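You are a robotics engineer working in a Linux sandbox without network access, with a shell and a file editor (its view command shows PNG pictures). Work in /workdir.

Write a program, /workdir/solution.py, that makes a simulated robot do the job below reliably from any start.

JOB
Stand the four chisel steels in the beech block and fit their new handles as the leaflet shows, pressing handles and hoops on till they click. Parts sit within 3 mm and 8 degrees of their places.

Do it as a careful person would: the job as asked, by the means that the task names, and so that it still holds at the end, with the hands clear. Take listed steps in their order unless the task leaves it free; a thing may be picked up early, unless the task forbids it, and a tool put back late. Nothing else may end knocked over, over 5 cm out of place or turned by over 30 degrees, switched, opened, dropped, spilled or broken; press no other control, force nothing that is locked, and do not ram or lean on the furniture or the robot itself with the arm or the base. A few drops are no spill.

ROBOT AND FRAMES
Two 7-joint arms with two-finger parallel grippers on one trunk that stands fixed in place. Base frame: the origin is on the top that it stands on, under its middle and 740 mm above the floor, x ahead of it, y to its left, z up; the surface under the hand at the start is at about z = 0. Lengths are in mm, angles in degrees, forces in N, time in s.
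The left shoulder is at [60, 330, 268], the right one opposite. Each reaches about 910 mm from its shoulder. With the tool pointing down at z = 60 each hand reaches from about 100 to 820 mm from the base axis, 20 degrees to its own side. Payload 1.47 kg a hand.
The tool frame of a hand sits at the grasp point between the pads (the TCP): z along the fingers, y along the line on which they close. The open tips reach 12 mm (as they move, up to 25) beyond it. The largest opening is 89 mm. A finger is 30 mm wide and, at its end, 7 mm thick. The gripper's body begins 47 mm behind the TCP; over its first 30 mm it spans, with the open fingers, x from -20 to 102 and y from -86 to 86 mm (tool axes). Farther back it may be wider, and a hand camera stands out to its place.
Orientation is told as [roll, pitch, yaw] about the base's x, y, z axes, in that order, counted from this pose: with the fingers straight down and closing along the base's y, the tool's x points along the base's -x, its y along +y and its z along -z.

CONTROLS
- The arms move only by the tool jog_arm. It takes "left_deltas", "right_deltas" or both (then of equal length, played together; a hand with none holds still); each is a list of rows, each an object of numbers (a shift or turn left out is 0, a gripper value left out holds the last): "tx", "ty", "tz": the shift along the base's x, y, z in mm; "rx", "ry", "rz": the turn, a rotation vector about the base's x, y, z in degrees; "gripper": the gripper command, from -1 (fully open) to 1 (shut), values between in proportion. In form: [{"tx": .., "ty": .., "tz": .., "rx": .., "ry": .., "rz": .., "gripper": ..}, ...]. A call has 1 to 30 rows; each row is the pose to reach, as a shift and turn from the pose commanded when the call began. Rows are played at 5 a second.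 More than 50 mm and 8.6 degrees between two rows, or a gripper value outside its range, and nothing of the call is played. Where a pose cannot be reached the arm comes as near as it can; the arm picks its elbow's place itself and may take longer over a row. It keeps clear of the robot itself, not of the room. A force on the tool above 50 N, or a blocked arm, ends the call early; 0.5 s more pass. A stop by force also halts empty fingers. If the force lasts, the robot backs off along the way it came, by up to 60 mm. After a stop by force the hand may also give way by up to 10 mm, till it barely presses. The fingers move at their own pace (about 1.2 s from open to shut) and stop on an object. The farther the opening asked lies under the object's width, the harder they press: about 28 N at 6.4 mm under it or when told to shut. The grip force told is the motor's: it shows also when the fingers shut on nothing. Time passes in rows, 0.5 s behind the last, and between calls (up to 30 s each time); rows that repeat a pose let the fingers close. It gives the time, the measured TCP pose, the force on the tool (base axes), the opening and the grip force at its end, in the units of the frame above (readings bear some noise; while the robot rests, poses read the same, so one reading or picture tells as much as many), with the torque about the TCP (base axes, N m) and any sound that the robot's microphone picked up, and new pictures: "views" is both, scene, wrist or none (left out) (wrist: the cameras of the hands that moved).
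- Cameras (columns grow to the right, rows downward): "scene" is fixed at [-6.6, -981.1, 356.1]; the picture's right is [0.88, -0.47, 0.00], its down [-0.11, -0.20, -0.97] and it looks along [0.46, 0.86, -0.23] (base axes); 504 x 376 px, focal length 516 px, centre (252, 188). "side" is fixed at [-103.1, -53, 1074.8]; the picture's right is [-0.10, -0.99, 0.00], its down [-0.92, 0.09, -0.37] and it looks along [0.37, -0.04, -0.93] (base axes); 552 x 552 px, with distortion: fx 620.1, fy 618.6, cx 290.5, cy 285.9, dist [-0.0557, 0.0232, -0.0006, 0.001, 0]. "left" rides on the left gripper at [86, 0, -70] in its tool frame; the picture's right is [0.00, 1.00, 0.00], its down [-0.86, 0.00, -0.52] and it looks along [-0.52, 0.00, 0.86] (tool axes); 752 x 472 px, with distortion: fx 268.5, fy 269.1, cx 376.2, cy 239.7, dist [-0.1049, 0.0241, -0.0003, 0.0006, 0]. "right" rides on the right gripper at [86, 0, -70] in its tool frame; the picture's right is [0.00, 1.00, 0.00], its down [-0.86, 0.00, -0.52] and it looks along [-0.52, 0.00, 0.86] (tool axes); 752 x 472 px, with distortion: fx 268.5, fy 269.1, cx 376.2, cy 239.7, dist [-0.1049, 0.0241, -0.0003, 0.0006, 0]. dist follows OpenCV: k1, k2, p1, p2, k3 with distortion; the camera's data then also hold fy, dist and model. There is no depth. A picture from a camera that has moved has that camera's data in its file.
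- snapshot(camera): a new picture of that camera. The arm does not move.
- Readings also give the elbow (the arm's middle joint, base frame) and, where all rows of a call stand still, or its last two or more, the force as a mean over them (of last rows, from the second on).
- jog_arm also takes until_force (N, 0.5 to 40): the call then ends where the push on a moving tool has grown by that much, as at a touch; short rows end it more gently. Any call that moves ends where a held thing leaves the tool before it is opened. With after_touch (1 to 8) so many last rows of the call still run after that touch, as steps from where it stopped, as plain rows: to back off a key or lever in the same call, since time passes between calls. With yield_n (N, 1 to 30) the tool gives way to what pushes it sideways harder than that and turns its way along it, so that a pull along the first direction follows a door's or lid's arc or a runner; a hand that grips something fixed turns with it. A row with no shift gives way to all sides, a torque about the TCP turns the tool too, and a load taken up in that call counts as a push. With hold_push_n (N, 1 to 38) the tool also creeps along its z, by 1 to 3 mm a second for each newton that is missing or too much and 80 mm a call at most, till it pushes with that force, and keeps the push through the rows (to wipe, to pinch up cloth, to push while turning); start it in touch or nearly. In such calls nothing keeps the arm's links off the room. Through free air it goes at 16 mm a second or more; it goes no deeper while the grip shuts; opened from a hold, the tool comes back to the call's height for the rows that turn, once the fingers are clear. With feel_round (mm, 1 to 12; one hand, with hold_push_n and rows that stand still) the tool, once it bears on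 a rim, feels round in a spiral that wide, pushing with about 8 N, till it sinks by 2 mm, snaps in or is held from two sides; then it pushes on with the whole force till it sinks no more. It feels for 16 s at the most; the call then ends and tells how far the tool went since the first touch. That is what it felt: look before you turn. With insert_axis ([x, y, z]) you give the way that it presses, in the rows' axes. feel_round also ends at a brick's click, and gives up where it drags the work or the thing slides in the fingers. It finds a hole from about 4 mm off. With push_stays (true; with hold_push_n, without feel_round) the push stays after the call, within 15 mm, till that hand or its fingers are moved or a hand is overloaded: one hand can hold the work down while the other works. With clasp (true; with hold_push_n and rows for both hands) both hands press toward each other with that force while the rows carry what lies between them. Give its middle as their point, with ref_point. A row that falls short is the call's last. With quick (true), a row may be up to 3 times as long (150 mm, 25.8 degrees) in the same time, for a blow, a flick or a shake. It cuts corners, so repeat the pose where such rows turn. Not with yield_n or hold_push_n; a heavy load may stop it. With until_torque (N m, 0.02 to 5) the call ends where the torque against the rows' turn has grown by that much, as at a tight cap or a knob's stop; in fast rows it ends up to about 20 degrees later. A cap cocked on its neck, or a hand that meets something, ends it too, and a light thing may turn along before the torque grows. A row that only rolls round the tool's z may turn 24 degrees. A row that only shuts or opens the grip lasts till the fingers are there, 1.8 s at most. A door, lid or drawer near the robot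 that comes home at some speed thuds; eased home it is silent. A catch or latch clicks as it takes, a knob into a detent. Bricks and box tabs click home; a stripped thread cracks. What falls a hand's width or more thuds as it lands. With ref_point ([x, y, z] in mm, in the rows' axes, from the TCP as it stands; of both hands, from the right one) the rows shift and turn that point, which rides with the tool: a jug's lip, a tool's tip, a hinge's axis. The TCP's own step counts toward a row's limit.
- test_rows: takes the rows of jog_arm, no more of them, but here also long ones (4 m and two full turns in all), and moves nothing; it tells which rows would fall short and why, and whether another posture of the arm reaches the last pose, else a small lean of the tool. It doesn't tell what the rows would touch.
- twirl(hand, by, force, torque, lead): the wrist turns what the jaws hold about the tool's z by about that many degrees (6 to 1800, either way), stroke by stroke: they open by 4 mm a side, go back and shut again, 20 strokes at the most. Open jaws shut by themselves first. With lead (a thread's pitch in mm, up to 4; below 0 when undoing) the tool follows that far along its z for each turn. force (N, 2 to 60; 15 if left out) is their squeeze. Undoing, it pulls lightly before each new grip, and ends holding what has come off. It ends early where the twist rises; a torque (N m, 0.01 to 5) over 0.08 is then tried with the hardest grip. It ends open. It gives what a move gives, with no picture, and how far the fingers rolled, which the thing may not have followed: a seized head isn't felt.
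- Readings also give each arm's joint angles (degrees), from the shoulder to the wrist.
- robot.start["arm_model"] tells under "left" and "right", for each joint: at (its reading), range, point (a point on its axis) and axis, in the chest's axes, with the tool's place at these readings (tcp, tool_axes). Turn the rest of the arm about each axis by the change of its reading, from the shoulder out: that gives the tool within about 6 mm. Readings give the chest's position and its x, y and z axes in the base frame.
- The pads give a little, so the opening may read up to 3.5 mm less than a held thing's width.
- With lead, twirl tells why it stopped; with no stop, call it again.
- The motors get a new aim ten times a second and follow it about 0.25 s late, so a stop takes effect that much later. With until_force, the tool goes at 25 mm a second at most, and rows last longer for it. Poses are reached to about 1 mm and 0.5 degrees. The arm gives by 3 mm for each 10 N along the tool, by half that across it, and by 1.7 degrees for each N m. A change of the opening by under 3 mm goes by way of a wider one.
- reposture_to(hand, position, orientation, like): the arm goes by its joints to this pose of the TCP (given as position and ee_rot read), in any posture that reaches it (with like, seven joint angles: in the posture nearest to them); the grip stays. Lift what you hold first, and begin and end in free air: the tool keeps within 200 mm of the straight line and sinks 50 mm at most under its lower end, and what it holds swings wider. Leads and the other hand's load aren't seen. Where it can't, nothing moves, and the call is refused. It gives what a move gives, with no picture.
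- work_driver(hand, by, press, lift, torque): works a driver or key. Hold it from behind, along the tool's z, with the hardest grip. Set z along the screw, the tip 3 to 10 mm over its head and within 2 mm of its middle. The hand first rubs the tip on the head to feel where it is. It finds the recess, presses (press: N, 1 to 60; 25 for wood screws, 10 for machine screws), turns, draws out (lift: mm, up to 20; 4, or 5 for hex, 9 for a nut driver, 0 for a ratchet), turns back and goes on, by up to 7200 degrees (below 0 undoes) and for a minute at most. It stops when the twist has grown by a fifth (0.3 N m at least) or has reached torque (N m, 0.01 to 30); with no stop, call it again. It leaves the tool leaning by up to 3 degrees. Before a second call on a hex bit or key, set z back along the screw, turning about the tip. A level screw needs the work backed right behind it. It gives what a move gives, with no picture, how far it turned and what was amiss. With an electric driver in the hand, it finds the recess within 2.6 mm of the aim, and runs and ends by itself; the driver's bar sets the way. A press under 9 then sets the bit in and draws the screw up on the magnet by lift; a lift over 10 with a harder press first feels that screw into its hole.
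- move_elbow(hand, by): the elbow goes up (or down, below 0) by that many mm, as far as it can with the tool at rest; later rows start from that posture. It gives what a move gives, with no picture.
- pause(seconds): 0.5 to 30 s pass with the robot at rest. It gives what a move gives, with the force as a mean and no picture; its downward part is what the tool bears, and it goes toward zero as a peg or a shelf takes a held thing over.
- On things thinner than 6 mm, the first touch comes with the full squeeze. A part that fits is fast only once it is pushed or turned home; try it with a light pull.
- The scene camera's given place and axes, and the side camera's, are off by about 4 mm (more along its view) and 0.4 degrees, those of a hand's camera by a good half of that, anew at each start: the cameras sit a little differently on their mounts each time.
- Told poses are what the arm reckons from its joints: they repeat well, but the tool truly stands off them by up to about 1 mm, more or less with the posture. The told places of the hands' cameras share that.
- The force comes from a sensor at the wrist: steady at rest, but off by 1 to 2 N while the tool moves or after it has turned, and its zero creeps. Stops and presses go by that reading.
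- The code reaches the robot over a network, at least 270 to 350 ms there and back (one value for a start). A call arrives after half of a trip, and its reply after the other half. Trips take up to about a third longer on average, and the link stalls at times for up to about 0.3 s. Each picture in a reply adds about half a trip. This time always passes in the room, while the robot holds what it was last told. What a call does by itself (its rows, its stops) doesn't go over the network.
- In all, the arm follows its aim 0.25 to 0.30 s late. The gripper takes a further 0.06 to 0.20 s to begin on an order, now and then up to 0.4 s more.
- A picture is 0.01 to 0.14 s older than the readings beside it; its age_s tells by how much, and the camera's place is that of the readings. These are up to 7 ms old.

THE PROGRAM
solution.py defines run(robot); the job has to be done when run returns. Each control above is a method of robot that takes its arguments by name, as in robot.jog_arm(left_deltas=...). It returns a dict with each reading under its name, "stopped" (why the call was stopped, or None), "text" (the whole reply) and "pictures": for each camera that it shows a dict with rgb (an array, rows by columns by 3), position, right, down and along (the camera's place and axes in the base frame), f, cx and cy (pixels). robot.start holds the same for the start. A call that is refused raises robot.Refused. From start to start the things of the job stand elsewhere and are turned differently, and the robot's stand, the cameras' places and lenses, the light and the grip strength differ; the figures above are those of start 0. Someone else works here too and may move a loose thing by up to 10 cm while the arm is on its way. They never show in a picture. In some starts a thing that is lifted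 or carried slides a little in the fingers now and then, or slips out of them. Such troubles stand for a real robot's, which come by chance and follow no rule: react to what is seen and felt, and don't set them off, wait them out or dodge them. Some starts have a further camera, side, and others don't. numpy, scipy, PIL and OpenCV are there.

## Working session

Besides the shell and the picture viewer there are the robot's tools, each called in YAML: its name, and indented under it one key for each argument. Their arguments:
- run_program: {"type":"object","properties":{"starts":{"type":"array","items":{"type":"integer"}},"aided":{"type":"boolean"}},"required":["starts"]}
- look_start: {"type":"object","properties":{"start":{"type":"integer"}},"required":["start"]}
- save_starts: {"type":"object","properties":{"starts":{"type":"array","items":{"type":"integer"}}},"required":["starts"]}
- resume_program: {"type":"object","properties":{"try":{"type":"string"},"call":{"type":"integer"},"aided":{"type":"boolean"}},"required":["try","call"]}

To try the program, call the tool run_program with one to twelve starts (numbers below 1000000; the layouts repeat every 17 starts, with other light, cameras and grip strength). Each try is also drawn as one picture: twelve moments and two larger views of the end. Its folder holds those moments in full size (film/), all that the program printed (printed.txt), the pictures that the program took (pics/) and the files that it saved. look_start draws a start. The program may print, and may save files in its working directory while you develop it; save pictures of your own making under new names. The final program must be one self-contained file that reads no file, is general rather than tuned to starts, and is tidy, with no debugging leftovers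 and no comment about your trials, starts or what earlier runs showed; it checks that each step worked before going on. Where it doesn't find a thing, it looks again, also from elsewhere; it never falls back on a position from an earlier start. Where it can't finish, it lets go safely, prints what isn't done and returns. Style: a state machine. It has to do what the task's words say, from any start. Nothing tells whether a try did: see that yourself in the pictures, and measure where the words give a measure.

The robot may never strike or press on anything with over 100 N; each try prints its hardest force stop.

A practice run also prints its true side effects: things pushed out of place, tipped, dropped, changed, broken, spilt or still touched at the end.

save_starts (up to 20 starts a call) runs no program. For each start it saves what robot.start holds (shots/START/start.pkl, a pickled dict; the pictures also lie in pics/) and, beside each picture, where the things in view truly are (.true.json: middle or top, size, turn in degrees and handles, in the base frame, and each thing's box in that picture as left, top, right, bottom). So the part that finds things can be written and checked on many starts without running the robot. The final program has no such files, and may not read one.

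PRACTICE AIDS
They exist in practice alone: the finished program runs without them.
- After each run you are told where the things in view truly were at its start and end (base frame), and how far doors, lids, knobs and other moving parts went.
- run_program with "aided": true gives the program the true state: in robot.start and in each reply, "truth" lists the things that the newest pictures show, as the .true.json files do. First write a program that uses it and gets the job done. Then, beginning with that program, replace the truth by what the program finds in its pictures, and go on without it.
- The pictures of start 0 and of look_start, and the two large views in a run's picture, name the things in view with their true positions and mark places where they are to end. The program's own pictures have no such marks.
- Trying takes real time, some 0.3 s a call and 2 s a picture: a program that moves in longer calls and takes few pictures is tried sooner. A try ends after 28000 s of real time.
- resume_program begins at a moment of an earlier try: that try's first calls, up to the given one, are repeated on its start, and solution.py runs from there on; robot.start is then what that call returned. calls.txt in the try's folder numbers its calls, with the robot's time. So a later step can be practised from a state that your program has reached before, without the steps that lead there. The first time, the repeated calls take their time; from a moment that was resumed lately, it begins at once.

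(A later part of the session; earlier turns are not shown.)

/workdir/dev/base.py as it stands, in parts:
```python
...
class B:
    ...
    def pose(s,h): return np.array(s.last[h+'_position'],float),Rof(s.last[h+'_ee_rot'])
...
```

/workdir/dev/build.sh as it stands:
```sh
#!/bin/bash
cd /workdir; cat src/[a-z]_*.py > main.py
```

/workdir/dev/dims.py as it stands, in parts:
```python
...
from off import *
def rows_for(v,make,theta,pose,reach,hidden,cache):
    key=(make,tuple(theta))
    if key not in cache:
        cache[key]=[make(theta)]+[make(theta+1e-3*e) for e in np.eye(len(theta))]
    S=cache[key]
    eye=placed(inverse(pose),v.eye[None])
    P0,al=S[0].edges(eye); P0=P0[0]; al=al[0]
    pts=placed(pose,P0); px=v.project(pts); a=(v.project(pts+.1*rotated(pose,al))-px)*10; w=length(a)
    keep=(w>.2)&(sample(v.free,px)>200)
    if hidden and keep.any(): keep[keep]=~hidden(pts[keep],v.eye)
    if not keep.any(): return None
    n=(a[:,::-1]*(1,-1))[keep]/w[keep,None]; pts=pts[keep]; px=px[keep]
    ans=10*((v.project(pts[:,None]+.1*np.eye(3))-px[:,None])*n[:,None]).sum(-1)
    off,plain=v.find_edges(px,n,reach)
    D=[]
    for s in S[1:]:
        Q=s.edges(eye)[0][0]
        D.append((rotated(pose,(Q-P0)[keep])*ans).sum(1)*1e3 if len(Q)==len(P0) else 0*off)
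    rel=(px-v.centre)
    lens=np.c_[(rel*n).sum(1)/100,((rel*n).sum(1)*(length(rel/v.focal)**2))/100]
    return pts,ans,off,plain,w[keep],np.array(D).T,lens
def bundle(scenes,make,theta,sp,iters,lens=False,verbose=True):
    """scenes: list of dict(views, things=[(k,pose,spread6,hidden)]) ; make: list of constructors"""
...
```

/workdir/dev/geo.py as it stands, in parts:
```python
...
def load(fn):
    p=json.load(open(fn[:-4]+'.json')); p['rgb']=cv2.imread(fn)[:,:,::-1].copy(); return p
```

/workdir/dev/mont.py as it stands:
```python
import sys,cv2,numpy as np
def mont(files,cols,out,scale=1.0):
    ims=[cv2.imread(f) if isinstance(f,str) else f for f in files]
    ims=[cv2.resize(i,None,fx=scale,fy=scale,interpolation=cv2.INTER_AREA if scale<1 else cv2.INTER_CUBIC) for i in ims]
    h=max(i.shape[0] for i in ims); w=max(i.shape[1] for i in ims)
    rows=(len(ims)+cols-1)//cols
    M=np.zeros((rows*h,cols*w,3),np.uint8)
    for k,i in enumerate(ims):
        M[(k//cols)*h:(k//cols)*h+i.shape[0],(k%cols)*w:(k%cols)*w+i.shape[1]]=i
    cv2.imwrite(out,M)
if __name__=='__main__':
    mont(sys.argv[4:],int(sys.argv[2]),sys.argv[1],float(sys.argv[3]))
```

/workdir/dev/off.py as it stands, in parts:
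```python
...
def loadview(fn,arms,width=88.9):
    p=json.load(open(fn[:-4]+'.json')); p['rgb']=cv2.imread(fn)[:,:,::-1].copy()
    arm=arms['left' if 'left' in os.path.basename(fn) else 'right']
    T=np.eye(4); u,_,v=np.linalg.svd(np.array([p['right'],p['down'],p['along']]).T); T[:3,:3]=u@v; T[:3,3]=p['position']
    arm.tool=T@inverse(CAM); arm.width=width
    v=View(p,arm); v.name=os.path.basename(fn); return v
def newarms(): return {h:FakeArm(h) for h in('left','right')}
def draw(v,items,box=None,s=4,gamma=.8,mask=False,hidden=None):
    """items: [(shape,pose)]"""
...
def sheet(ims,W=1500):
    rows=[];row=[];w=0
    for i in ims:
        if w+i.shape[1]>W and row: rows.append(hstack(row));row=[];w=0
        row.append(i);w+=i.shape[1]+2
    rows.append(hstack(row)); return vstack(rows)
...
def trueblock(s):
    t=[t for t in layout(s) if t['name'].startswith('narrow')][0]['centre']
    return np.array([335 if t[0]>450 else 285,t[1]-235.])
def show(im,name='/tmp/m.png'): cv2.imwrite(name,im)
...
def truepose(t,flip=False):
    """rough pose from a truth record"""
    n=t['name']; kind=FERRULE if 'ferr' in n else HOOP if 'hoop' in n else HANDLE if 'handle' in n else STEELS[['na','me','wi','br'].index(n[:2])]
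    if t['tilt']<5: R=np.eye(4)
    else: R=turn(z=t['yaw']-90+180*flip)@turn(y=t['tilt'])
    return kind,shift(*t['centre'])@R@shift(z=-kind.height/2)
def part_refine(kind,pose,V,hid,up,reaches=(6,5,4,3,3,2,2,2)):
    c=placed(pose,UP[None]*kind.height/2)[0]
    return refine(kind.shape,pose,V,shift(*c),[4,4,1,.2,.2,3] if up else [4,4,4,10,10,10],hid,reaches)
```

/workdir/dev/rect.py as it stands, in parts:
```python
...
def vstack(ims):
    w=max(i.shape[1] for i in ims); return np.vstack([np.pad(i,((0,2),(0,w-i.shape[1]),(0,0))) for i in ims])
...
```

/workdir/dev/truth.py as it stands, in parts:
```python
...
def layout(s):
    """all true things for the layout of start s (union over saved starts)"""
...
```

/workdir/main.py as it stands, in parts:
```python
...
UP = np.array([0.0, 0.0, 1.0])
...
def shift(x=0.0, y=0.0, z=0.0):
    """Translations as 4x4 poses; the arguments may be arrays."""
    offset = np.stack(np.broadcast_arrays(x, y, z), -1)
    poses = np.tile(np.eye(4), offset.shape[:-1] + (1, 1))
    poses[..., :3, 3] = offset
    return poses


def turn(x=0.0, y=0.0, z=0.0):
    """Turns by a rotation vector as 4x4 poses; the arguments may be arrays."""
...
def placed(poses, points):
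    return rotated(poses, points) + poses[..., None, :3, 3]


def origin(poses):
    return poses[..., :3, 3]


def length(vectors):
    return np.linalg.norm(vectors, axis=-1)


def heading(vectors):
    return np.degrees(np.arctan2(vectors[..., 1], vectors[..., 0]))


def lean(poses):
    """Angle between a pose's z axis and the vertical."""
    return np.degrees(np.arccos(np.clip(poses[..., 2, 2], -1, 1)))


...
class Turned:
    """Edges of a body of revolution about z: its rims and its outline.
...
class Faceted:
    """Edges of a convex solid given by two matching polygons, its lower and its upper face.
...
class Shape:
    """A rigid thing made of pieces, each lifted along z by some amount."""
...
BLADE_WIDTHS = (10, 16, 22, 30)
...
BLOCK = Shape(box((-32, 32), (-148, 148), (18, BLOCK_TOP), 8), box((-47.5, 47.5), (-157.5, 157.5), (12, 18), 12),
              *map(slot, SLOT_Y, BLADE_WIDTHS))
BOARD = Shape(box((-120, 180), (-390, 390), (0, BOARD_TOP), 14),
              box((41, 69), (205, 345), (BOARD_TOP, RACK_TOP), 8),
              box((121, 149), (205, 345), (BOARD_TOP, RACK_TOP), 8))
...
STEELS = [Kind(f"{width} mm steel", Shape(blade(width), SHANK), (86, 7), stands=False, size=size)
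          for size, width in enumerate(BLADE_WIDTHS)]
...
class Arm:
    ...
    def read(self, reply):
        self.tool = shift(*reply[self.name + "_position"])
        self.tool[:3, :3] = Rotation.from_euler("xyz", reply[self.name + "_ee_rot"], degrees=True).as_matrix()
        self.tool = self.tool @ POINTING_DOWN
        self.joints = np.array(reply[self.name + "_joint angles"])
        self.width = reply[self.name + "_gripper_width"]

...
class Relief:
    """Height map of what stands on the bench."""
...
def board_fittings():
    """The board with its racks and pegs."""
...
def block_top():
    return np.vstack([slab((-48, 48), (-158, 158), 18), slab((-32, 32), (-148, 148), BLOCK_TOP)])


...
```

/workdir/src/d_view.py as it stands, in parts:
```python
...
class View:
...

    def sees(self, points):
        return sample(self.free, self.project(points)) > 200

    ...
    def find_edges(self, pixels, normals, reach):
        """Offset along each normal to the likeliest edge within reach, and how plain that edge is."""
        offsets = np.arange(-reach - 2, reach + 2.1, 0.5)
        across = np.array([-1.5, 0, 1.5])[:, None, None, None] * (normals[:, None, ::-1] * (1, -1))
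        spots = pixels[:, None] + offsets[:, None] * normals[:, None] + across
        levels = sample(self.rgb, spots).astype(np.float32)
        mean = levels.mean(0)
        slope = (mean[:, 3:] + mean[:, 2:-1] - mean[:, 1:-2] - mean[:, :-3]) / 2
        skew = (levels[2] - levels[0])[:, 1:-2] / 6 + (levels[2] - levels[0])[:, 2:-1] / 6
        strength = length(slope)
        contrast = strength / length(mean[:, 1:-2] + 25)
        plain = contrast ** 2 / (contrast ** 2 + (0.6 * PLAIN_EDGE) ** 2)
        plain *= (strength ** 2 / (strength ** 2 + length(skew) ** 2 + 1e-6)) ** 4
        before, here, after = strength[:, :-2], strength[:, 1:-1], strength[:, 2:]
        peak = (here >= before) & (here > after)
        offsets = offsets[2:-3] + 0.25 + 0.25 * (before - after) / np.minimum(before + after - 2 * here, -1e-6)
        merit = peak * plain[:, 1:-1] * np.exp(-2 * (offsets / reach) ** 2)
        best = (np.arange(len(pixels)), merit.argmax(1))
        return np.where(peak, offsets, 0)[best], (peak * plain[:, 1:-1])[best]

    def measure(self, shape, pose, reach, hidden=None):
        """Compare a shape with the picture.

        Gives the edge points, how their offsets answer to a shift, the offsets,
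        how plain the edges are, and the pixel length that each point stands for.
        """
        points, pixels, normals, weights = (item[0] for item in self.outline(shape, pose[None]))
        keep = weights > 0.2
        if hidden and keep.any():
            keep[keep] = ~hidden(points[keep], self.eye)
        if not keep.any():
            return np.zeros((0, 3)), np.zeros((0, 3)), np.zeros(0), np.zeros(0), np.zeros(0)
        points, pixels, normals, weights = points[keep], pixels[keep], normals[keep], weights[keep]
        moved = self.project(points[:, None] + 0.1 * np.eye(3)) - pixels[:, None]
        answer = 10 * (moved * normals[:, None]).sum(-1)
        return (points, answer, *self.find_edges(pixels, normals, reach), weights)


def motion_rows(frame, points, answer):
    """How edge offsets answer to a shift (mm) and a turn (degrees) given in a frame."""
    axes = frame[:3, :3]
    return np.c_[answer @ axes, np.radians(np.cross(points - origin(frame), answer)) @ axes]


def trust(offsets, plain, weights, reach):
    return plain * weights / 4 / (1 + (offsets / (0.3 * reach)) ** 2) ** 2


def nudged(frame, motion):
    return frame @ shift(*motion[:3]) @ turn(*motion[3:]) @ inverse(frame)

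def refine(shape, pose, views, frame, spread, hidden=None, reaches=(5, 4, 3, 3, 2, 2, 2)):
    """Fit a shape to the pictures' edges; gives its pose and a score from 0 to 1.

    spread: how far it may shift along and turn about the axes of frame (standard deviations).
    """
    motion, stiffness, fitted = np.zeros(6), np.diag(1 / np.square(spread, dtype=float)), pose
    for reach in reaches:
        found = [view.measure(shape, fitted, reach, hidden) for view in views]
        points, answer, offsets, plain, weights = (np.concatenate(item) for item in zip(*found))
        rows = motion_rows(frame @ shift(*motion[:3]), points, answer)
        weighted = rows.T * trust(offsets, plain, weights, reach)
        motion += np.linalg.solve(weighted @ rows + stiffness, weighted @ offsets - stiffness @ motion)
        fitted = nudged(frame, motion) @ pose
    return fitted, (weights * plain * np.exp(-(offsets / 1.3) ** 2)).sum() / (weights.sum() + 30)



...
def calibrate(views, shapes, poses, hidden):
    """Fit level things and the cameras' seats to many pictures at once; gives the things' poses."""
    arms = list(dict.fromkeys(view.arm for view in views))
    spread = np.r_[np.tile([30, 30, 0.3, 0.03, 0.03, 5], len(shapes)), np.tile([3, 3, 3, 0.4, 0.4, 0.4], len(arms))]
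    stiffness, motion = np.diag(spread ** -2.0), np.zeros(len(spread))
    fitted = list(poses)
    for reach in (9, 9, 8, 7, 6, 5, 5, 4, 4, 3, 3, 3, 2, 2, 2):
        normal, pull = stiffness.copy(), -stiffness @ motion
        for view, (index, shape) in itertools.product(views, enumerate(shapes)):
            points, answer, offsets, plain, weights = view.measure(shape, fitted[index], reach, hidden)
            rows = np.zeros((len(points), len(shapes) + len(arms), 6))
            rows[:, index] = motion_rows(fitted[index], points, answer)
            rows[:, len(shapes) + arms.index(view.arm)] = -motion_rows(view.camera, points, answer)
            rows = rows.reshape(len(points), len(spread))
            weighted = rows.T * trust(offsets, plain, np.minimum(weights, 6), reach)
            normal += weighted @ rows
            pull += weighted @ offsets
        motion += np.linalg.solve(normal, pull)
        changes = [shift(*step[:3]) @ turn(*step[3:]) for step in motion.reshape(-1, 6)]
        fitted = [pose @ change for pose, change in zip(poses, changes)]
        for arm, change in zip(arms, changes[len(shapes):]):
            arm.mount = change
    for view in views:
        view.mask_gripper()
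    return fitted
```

View /tmp/m.png

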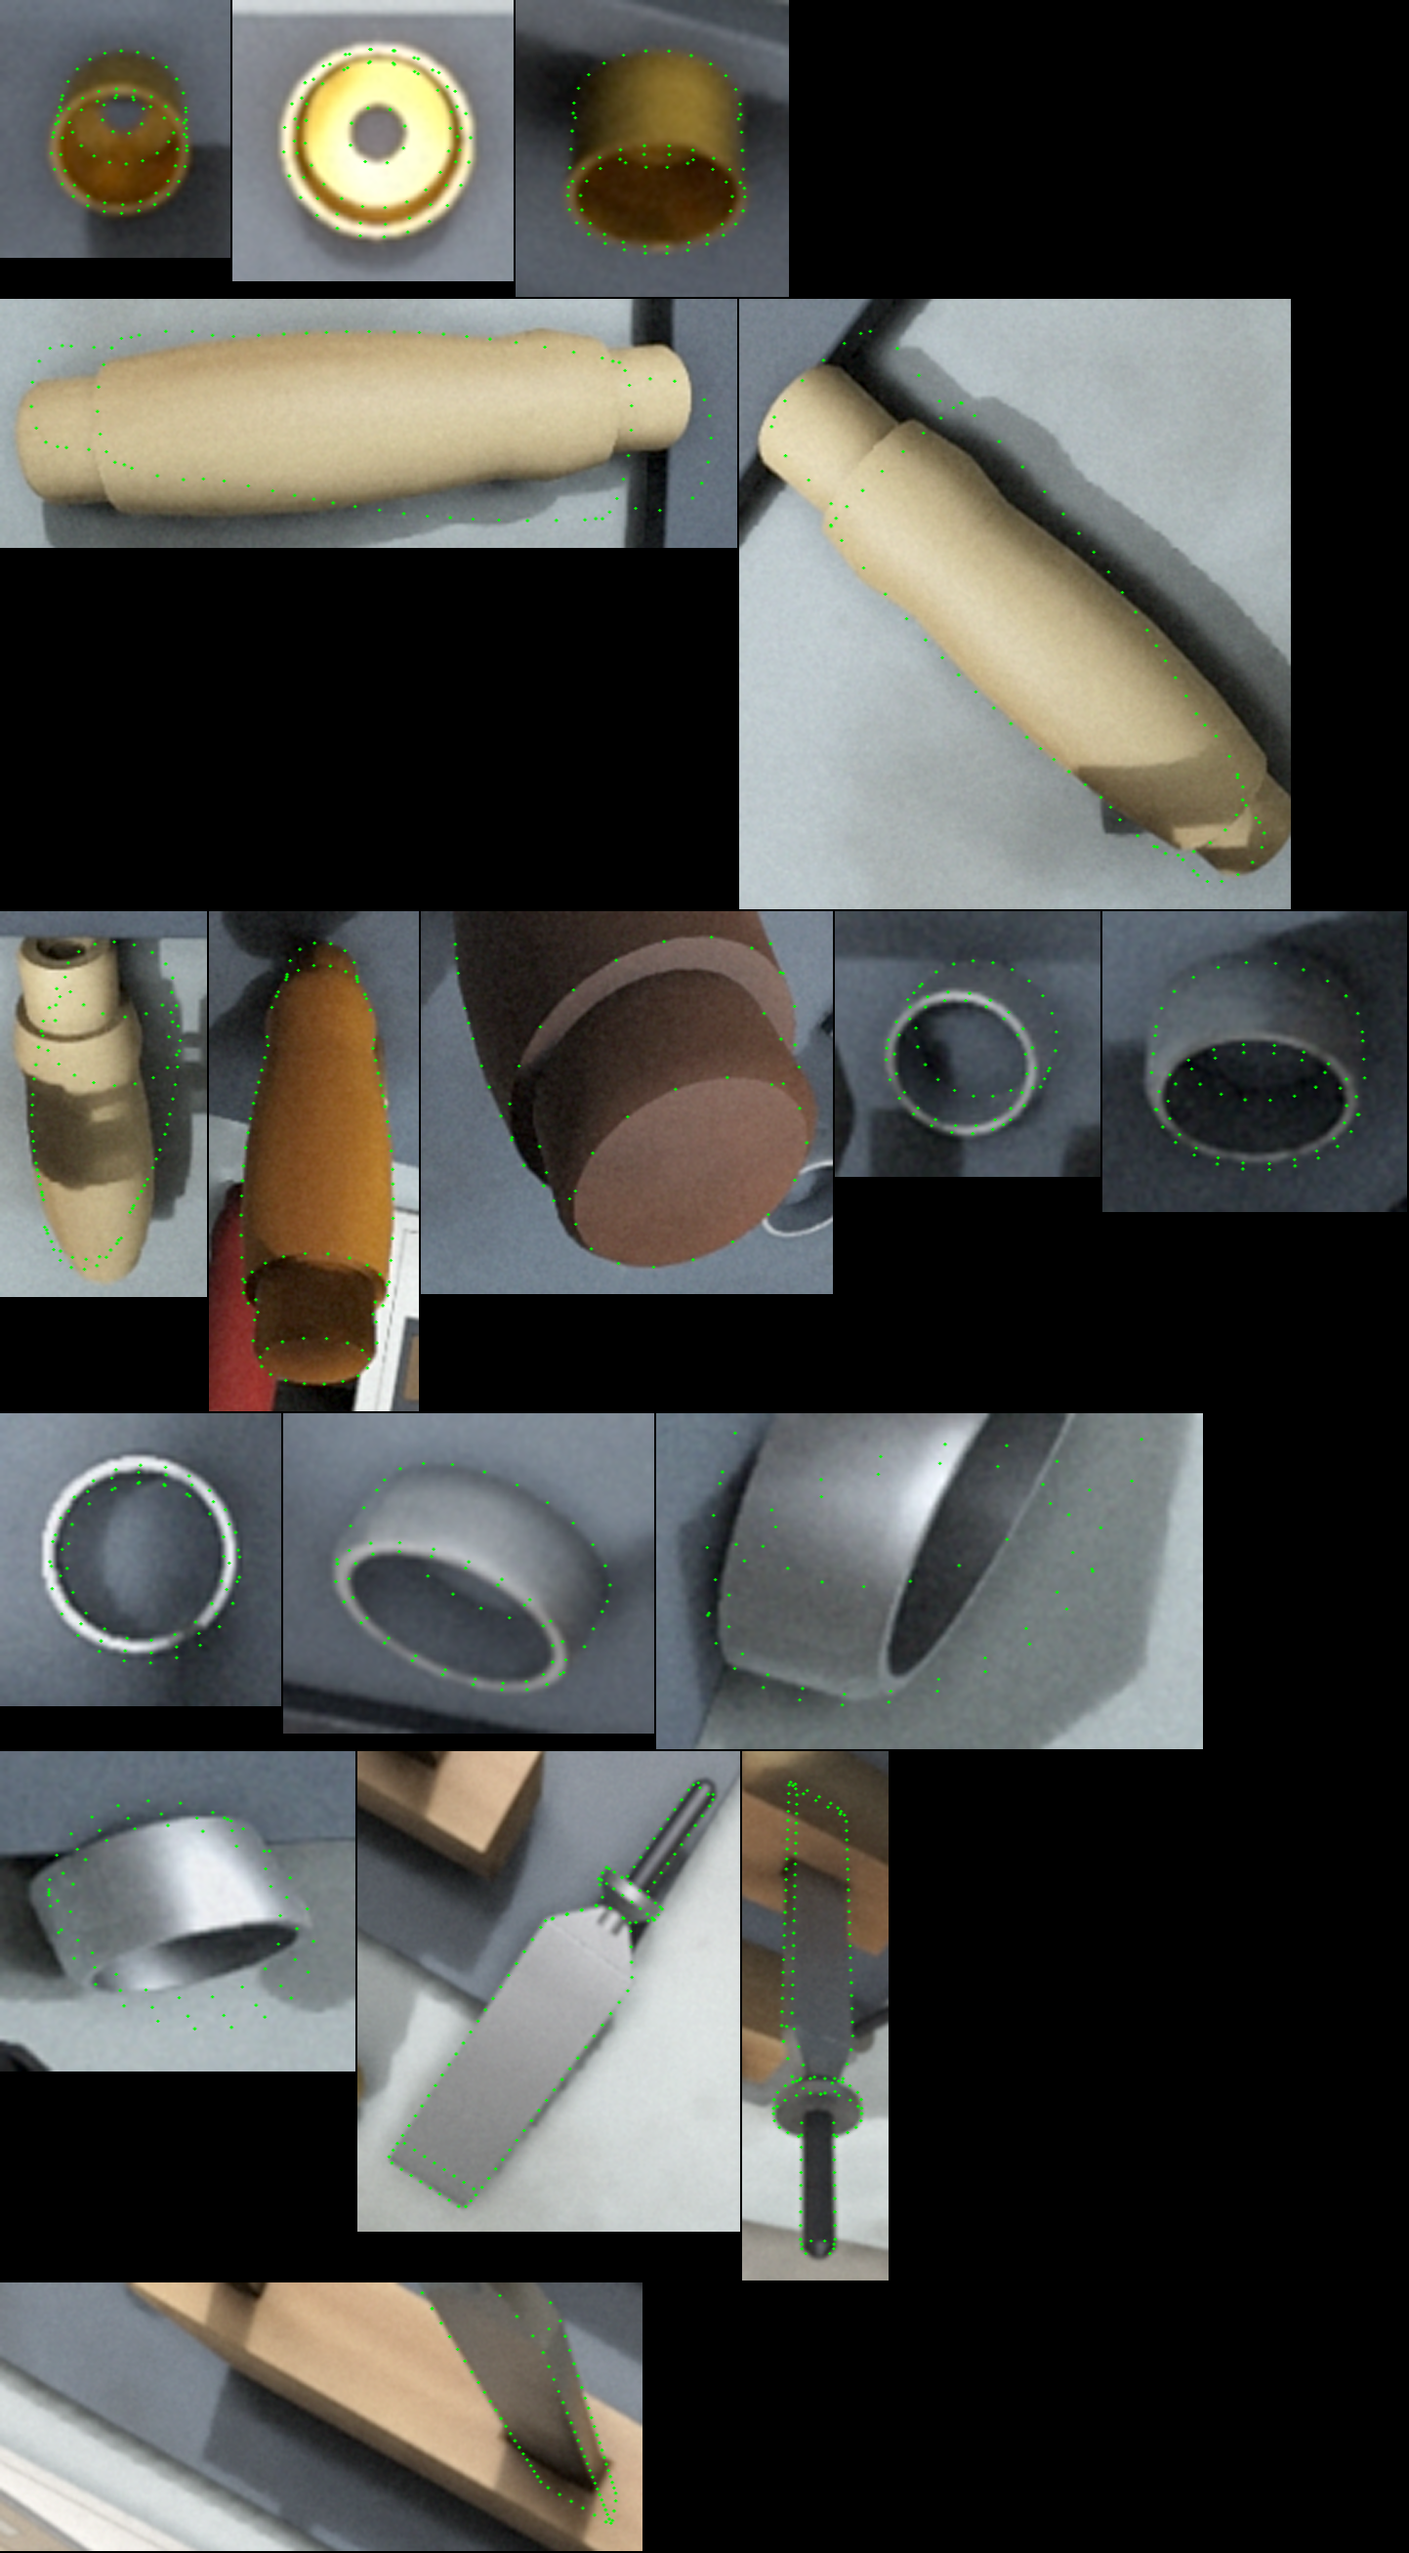

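```bash
cd /workdir; python3 - <<'E'
s=open('/workdir/src/d_view.py').read()
s=s.replace('''        merit = peak * plain[:, 1:-1] * np.exp(-2 * (offsets / reach) ** 2)
        best = (np.arange(len(pixels)), merit.argmax(1))
        return np.where(peak, offsets, 0)[best], (peak * plain[:, 1:-1])[best]
''','''        offsets, plain = np.where(peak, offsets, 0), peak * plain[:, 1:-1]
        merit = plain * np.exp(-2 * (offsets / reach) ** 2) + 1e-9
        share = merit / merit.sum(1, keepdims=True)
        return (share * offsets).sum(1), (share * plain).sum(1)
''').replace('"""Offset along each normal to the likeliest edge within reach, and how plain that edge is."""','"""Mean offset along each normal to the edges within reach, and how plain they are."""')
open('/workdir/src/d_view.py','w').write(s)
E
bash dev/build.sh; cd dev; cat > t_d2.py <<'E'
from dims import *
arms=newarms()
F=[f for r in('011_start19','012_start19') for f in sorted(glob.glob(f'/workdir/runs/{r}/pics/*.png')) if ('left' in f or 'right' in f) and '/000_' not in f]
V=[loadview(f,arms) for f in F]; tb=shift(*trueblock(19))
fixed=Relief(placed(tb,np.vstack([board_fittings(),block_top()])))
b,bo=calibrate(V[:26],[BLOCK,BOARD],[tb]*2,fixed.hides)
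things=[]
for t in layout(19):
    kind,p=truepose(t); c=np.array(t['centre'])
    U=sorted([v for v in V[:26] if v.sees(c[None])[0] and 100<length(v.eye-c)<400],key=lambda v:length(v.eye-c))[:5]
    C=[p] if t['tilt']<5 else [shift(*c)@turn(z=a)@turn(y=t['tilt'])@turn(z=180*(kind.size is not None))@shift(z=-kind.height/2) for a in range(0,360,10)]
    p,sc=max([part_refine(kind,q,U,fixed.hides,t['tilt']<5) for q in C],key=lambda x:x[1])
    print(t['name'],t['centre'],t['tilt'],t['yaw'],placed(p,UP[None]*kind.height/2)[0],lean(p).round(),heading(p[:3,2]).round(),'%.2f'%sc,len(U))
    things.append((kind.name,p))
pickle.dump((things,b,bo,{k:a.mount for k,a in arms.items()}),open('/tmp/t19.pkl','wb'))
E
python3 t_d2.py
```

```text
brass ferrule [423.0, 69.0, 20.0] 0 -119.0 [423.11  68.75  19.91] 0.0 144.0 0.71 5
brass ferrule [462.0, 177.0, 20.0] 0 162.0 [462.38 176.86  19.47] 0.0 165.0 0.75 5
brass ferrule [562.0, 328.0, 8.0] 0 -28.0 [562.1  327.69   7.43] 0.0 100.0 0.55 4
brass ferrule [231.0, 63.0, 20.0] 0 144.0 [231.21  63.13  19.6 ] 0.0 -59.0 0.71 5
ash handle [458.0, -448.0, 15.0] 87 175.0 [ 458.06 -447.52   14.37] 87.0 -89.0 0.36 5
boxwood handle [453.0, -257.0, 69.0] 0 -126.0 [ 452.9  -257.15   68.32] 0.0 -112.0 0.64 5
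stained handle [565.0, -251.0, 57.0] 0 45.0 [ 565.08 -251.32   56.02] 0.0 -141.0 0.58 3
walnut handle [375.0, -249.0, 69.0] 0 -117.0 [ 374.84 -248.54   67.5 ] 0.0 63.0 0.62 5
steel hoop [414.0, -127.0, 18.0] 0 -16.0 [ 413.79 -127.25   17.7 ] 0.0 89.0 0.70 5
steel hoop [247.0, -43.0, 18.0] 0 125.0 [246.79 -42.6   17.47] 0.0 178.0 0.73 5
steel hoop [523.0, -326.0, 14.0] 42 -21.0 [ 522.86 -326.46   12.74] 42.0 0.0 0.60 5
steel hoop [208.0, -340.0, 14.0] 43 30.0 [ 207.46 -343.14    8.73] 44.0 177.0 0.59 3
broadest chisel steel [506.0, 377.0, 17.0] 78 -94.0 [505.88 376.17  16.03] 76.0 178.0 0.45 5
medium chisel steel [389.0, 315.0, 88.0] 1 -90.0 [389.09 314.6   87.04] 0.0 169.0 0.54 5
narrow chisel steel [469.0, 235.0, 88.0] 1 -90.0 [468.61 234.66  87.14] 0.0 -151.0 0.55 5
wide chisel steel [469.0, 315.0, 88.0] 1 -90.0 [468.72 314.42  87.04] 0.0 164.0 0.57 5
```

```bash
cd /workdir; python3 - <<'E'
s=open('/workdir/src/d_view.py').read()
s=s.replace('''def refine(shape, pose, views, frame, spread, hidden=None, reaches=(5, 4, 3, 3, 2, 2, 2)):
    """Fit a shape to the pictures' edges; gives its pose and a score from 0 to 1.

    spread: how far it may shift along and turn about the axes of frame (standard deviations).
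    """
    motion, stiffness, fitted = np.zeros(6), np.diag(1 / np.square(spread, dtype=float)), pose
    for reach in reaches:
        found = [view.measure(shape, fitted, reach, hidden) for view in views]
        points, answer, offsets, plain, weights = (np.concatenate(item) for item in zip(*found))
        rows = motion_rows(frame @ shift(*motion[:3]), points, answer)
        weighted = rows.T * trust(offsets, plain, weights, reach)
''','''def refine(shape, pose, views, frame, spread, hidden=None, reach=6.0):
    """Fit a shape to the pictures' edges; gives its pose and a score from 0 to 1.

    spread: how far it may shift along and turn about the axes of frame (standard deviations).
    reach: how far from its outline edges are looked for at first.
    """
    motion, stiffness, fitted = np.zeros(6), np.diag(1 / np.square(spread, dtype=float)), pose
    for reach in np.geomspace(reach, 1, 12):
        found = [view.measure(shape, fitted, max(2, round(reach * view.scale(frame))), hidden) for view in views]
        points, answer, offsets, trust, plain, weights = (np.concatenate(item) for item in zip(*found))
        rows = motion_rows(frame @ shift(*motion[:3]), points, answer)
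        weighted = rows.T * trust
''')
s=s.replace('''def trust(offsets, plain, weights, reach):
    return plain * weights / 4 / (1 + (offsets / (0.3 * reach)) ** 2) ** 2


''','')
s=s.replace('''        Gives the edge points, how their offsets answer to a shift, the offsets,
        how plain the edges are, and the pixel length that each point stands for.''','''        Gives the edge points, how their offsets answer to a shift, the offsets, how far these
        can be trusted, how plain the edges are, and the pixel length that each point stands for.''')
s=s.replace("return np.zeros((0, 3)), np.zeros((0, 3)), np.zeros(0), np.zeros(0), np.zeros(0)","return [np.zeros((0, 3))] * 2 + [np.zeros(0)] * 4")
s=s.replace("        return (points, answer, *self.find_edges(pixels, normals, reach), weights)","""        offsets, plain = self.find_edges(pixels, normals, reach)
        trust = plain * np.minimum(weights / 4, 2) / (1 + (offsets / (0.4 * reach)) ** 2) ** 2
        return points, answer, offsets, trust, plain, weights""")
s=s.replace("            points, answer, offsets, plain, weights = view.measure(shape, fitted[index], reach, hidden)","            points, answer, offsets, trust, _, _ = view.measure(shape, fitted[index], reach, hidden)").replace("rows.T * trust(offsets, plain, np.minimum(weights, 6), reach)","rows.T * trust")
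s=s.replace('''    def sees(self, points):''','''    def scale(self, pose):
        """Pixels to the millimetre at a pose."""
        return self.focal[0] / max(length(origin(pose) - self.eye), 80)

    def sees(self, points):''')
open('/workdir/src/d_view.py','w').write(s)
s=open('/workdir/dev/off.py').read()
s=s.replace("reaches=(6,5,4,3,3,2,2,2)","reaches=7")
open('/workdir/dev/off.py','w').write(s)
s=open('/workdir/dev/dims.py').read()
s=s.replace("def rows_for","def trust(offsets,plain,weights,reach): return plain*weights/4/(1+(offsets/(0.4*reach))**2)**2\ndef rows_for")
open('/workdir/dev/dims.py','w').write(s)
E
bash dev/build.sh; cd dev; python3 t_d2.py | grep -v ' 0 ' ; cat > t_d3.py <<'E'
from dims import *
things,b,bo,mounts=pickle.load(open('/tmp/t19.pkl','rb'))
arms=newarms()
for k in arms: arms[k].mount=mounts[k]
F=[f for r in('011_start19','012_start19') for f in sorted(glob.glob(f'/workdir/runs/{r}/pics/*.png')) if ('left' in f or 'right' in f) and '/000_' not in f]
V=[loadview(f,arms) for f in F][14:26]
fixed=Relief(placed(b,np.vstack([board_fittings(),block_top()])))
HZ=[23.5,31,38,46,56,66,76,86,94]
def ferr(t): return Shape(Turned([(t[4],0),(t[0],0),(t[0],t[1]),(t[2],t[1]),(t[2],t[3]),(t[4],t[3])],{1:1,2:1,3:1,4:.5,5:1},1.5))
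def hoop(t): t=t[5:]; return Shape(Turned([(12.8,0),(t[0],0),(t[0],t[2]),(t[3],t[1]),(t[4],t[1]),(t[4],1.5)],{1:1,3:1,4:1,5:.5},1.5))
def handle(t): t=t[10:]; return Shape(Turned([(0,0),(t[0],0),(t[0],t[1]),(t[2],t[1])]+list(zip(t[3:12],HZ))+[(t[12],t[13]),(t[14],t[13]),(t[14],112.),(t[15],114.5),(0,114.5)],{1:1,3:.5,13:1,16:1},2))
def steel(w):
    def f(t):
        t=t[26:]; o=[(-w/2,0),(w/2,0),(w/2,t[0]),(t[1],t[2]),(-t[1],t[2]),(-w/2,t[0])]
        return Shape(Faceted([(-2.5,y,z or 11) for y,z in o],[(2.5,y,z) for y,z in o],2,creases=.3),Turned([(0,104),(4.5,104),(t[3],t[4]),(t[3],t[5]),(t[6],t[5]),(t[6],t[7]),(t[8],144),(0,144)],{2:.7,3:1,5:.5},1.5))
    return f
make=[ferr,hoop,handle]+[steel(w) for w in BLADE_WIDTHS]; idx={'ferrule':0,'hoop':1,'handle':2,**{k.name:3+k.size for k in STEELS}}
th=[11.5,16,9.9,2,3.9, 13.8,12.5,9.5,12.8,11.4, 9.4,13.5,11.7, 13.6,12.7,13.5,14.4,15.4,15.9,15.9,15.3,14.6, 13.9,100,11.4,10, 91,4.5,104,9.5,108.5,112,3.45,141.5,1.5]
sc=dict(views=V,things=[(idx[n],p,[2,2,2,3,3,3],fixed.hides) for n,p in things],ms=[1,1,1,.2,.2,.2])
th=bundle([sc],make,th,np.full(len(th),.7),[5,4,4,3,3,3,2,2,2,2,2,2])
print(th[:5],th[5:10],th[10:26],th[26:],sep='\n')
ims=[]
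for (k,_,_,_),p in zip(sc['things'],sc['pose']):
    c=placed(p,UP[None]*(8 if k<2 else 60))[0]
    for v in V:
        if v.sees(c[None])[0] and 60<length(v.eye-c)<175: ims.append(draw(v,[(make[k](th),p)],s=4 if k<2 else 2.4,hidden=fixed.hides))
show(sheet(ims))
E
python3 t_d3.py | tail -8
```

```text
ash handle [458.0, -448.0, 15.0] 87 175.0 [ 458.21 -447.66   13.12] 88.0 -86.0 0.63 5
steel hoop [523.0, -326.0, 14.0] 42 -21.0 [ 523.35 -325.73   12.39] 42.0 -0.0 0.66 5
steel hoop [208.0, -340.0, 14.0] 43 30.0 [ 208.79 -340.99   11.36] 44.0 -179.0 0.67 3
broadest chisel steel [506.0, 377.0, 17.0] 78 -94.0 [505.99 376.19  15.12] 77.0 175.0 0.61 5
medium chisel steel [389.0, 315.0, 88.0] 1 -90.0 [389.14 314.63  87.17] 0.0 168.0 0.53 5
narrow chisel steel [469.0, 235.0, 88.0] 1 -90.0 [468.88 234.86  87.15] 0.0 -156.0 0.57 5
wide chisel steel [469.0, 315.0, 88.0] 1 -90.0 [468.92 314.53  87.14] 0.0 163.0 0.57 5
2 rms 0.508
2 rms 0.508
[ 11.04  15.76  10.94   0.48   3.87  13.84  12.63  10.11  12.13  11.7    9.34  14.46  11.89  13.9   12.79  13.22  14.43  15.15  15.75  15.55  15.2   14.2
  13.56 100.06  11.19   9.78  90.87   4.5  103.32   9.32 108.68 111.75   3.21 141.53   1.3 ]
[11.04 15.76 10.94  0.48  3.87]
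[13.84 12.63 10.11 12.13 11.7 ]
[  9.34  14.46  11.89  13.9   12.79  13.22  14.43  15.15  15.75  15.55  15.2   14.2   13.56 100.06  11.19   9.78]
[ 90.87   4.5  103.32   9.32 108.68 111.75   3.21 141.53   1.3 ]
```

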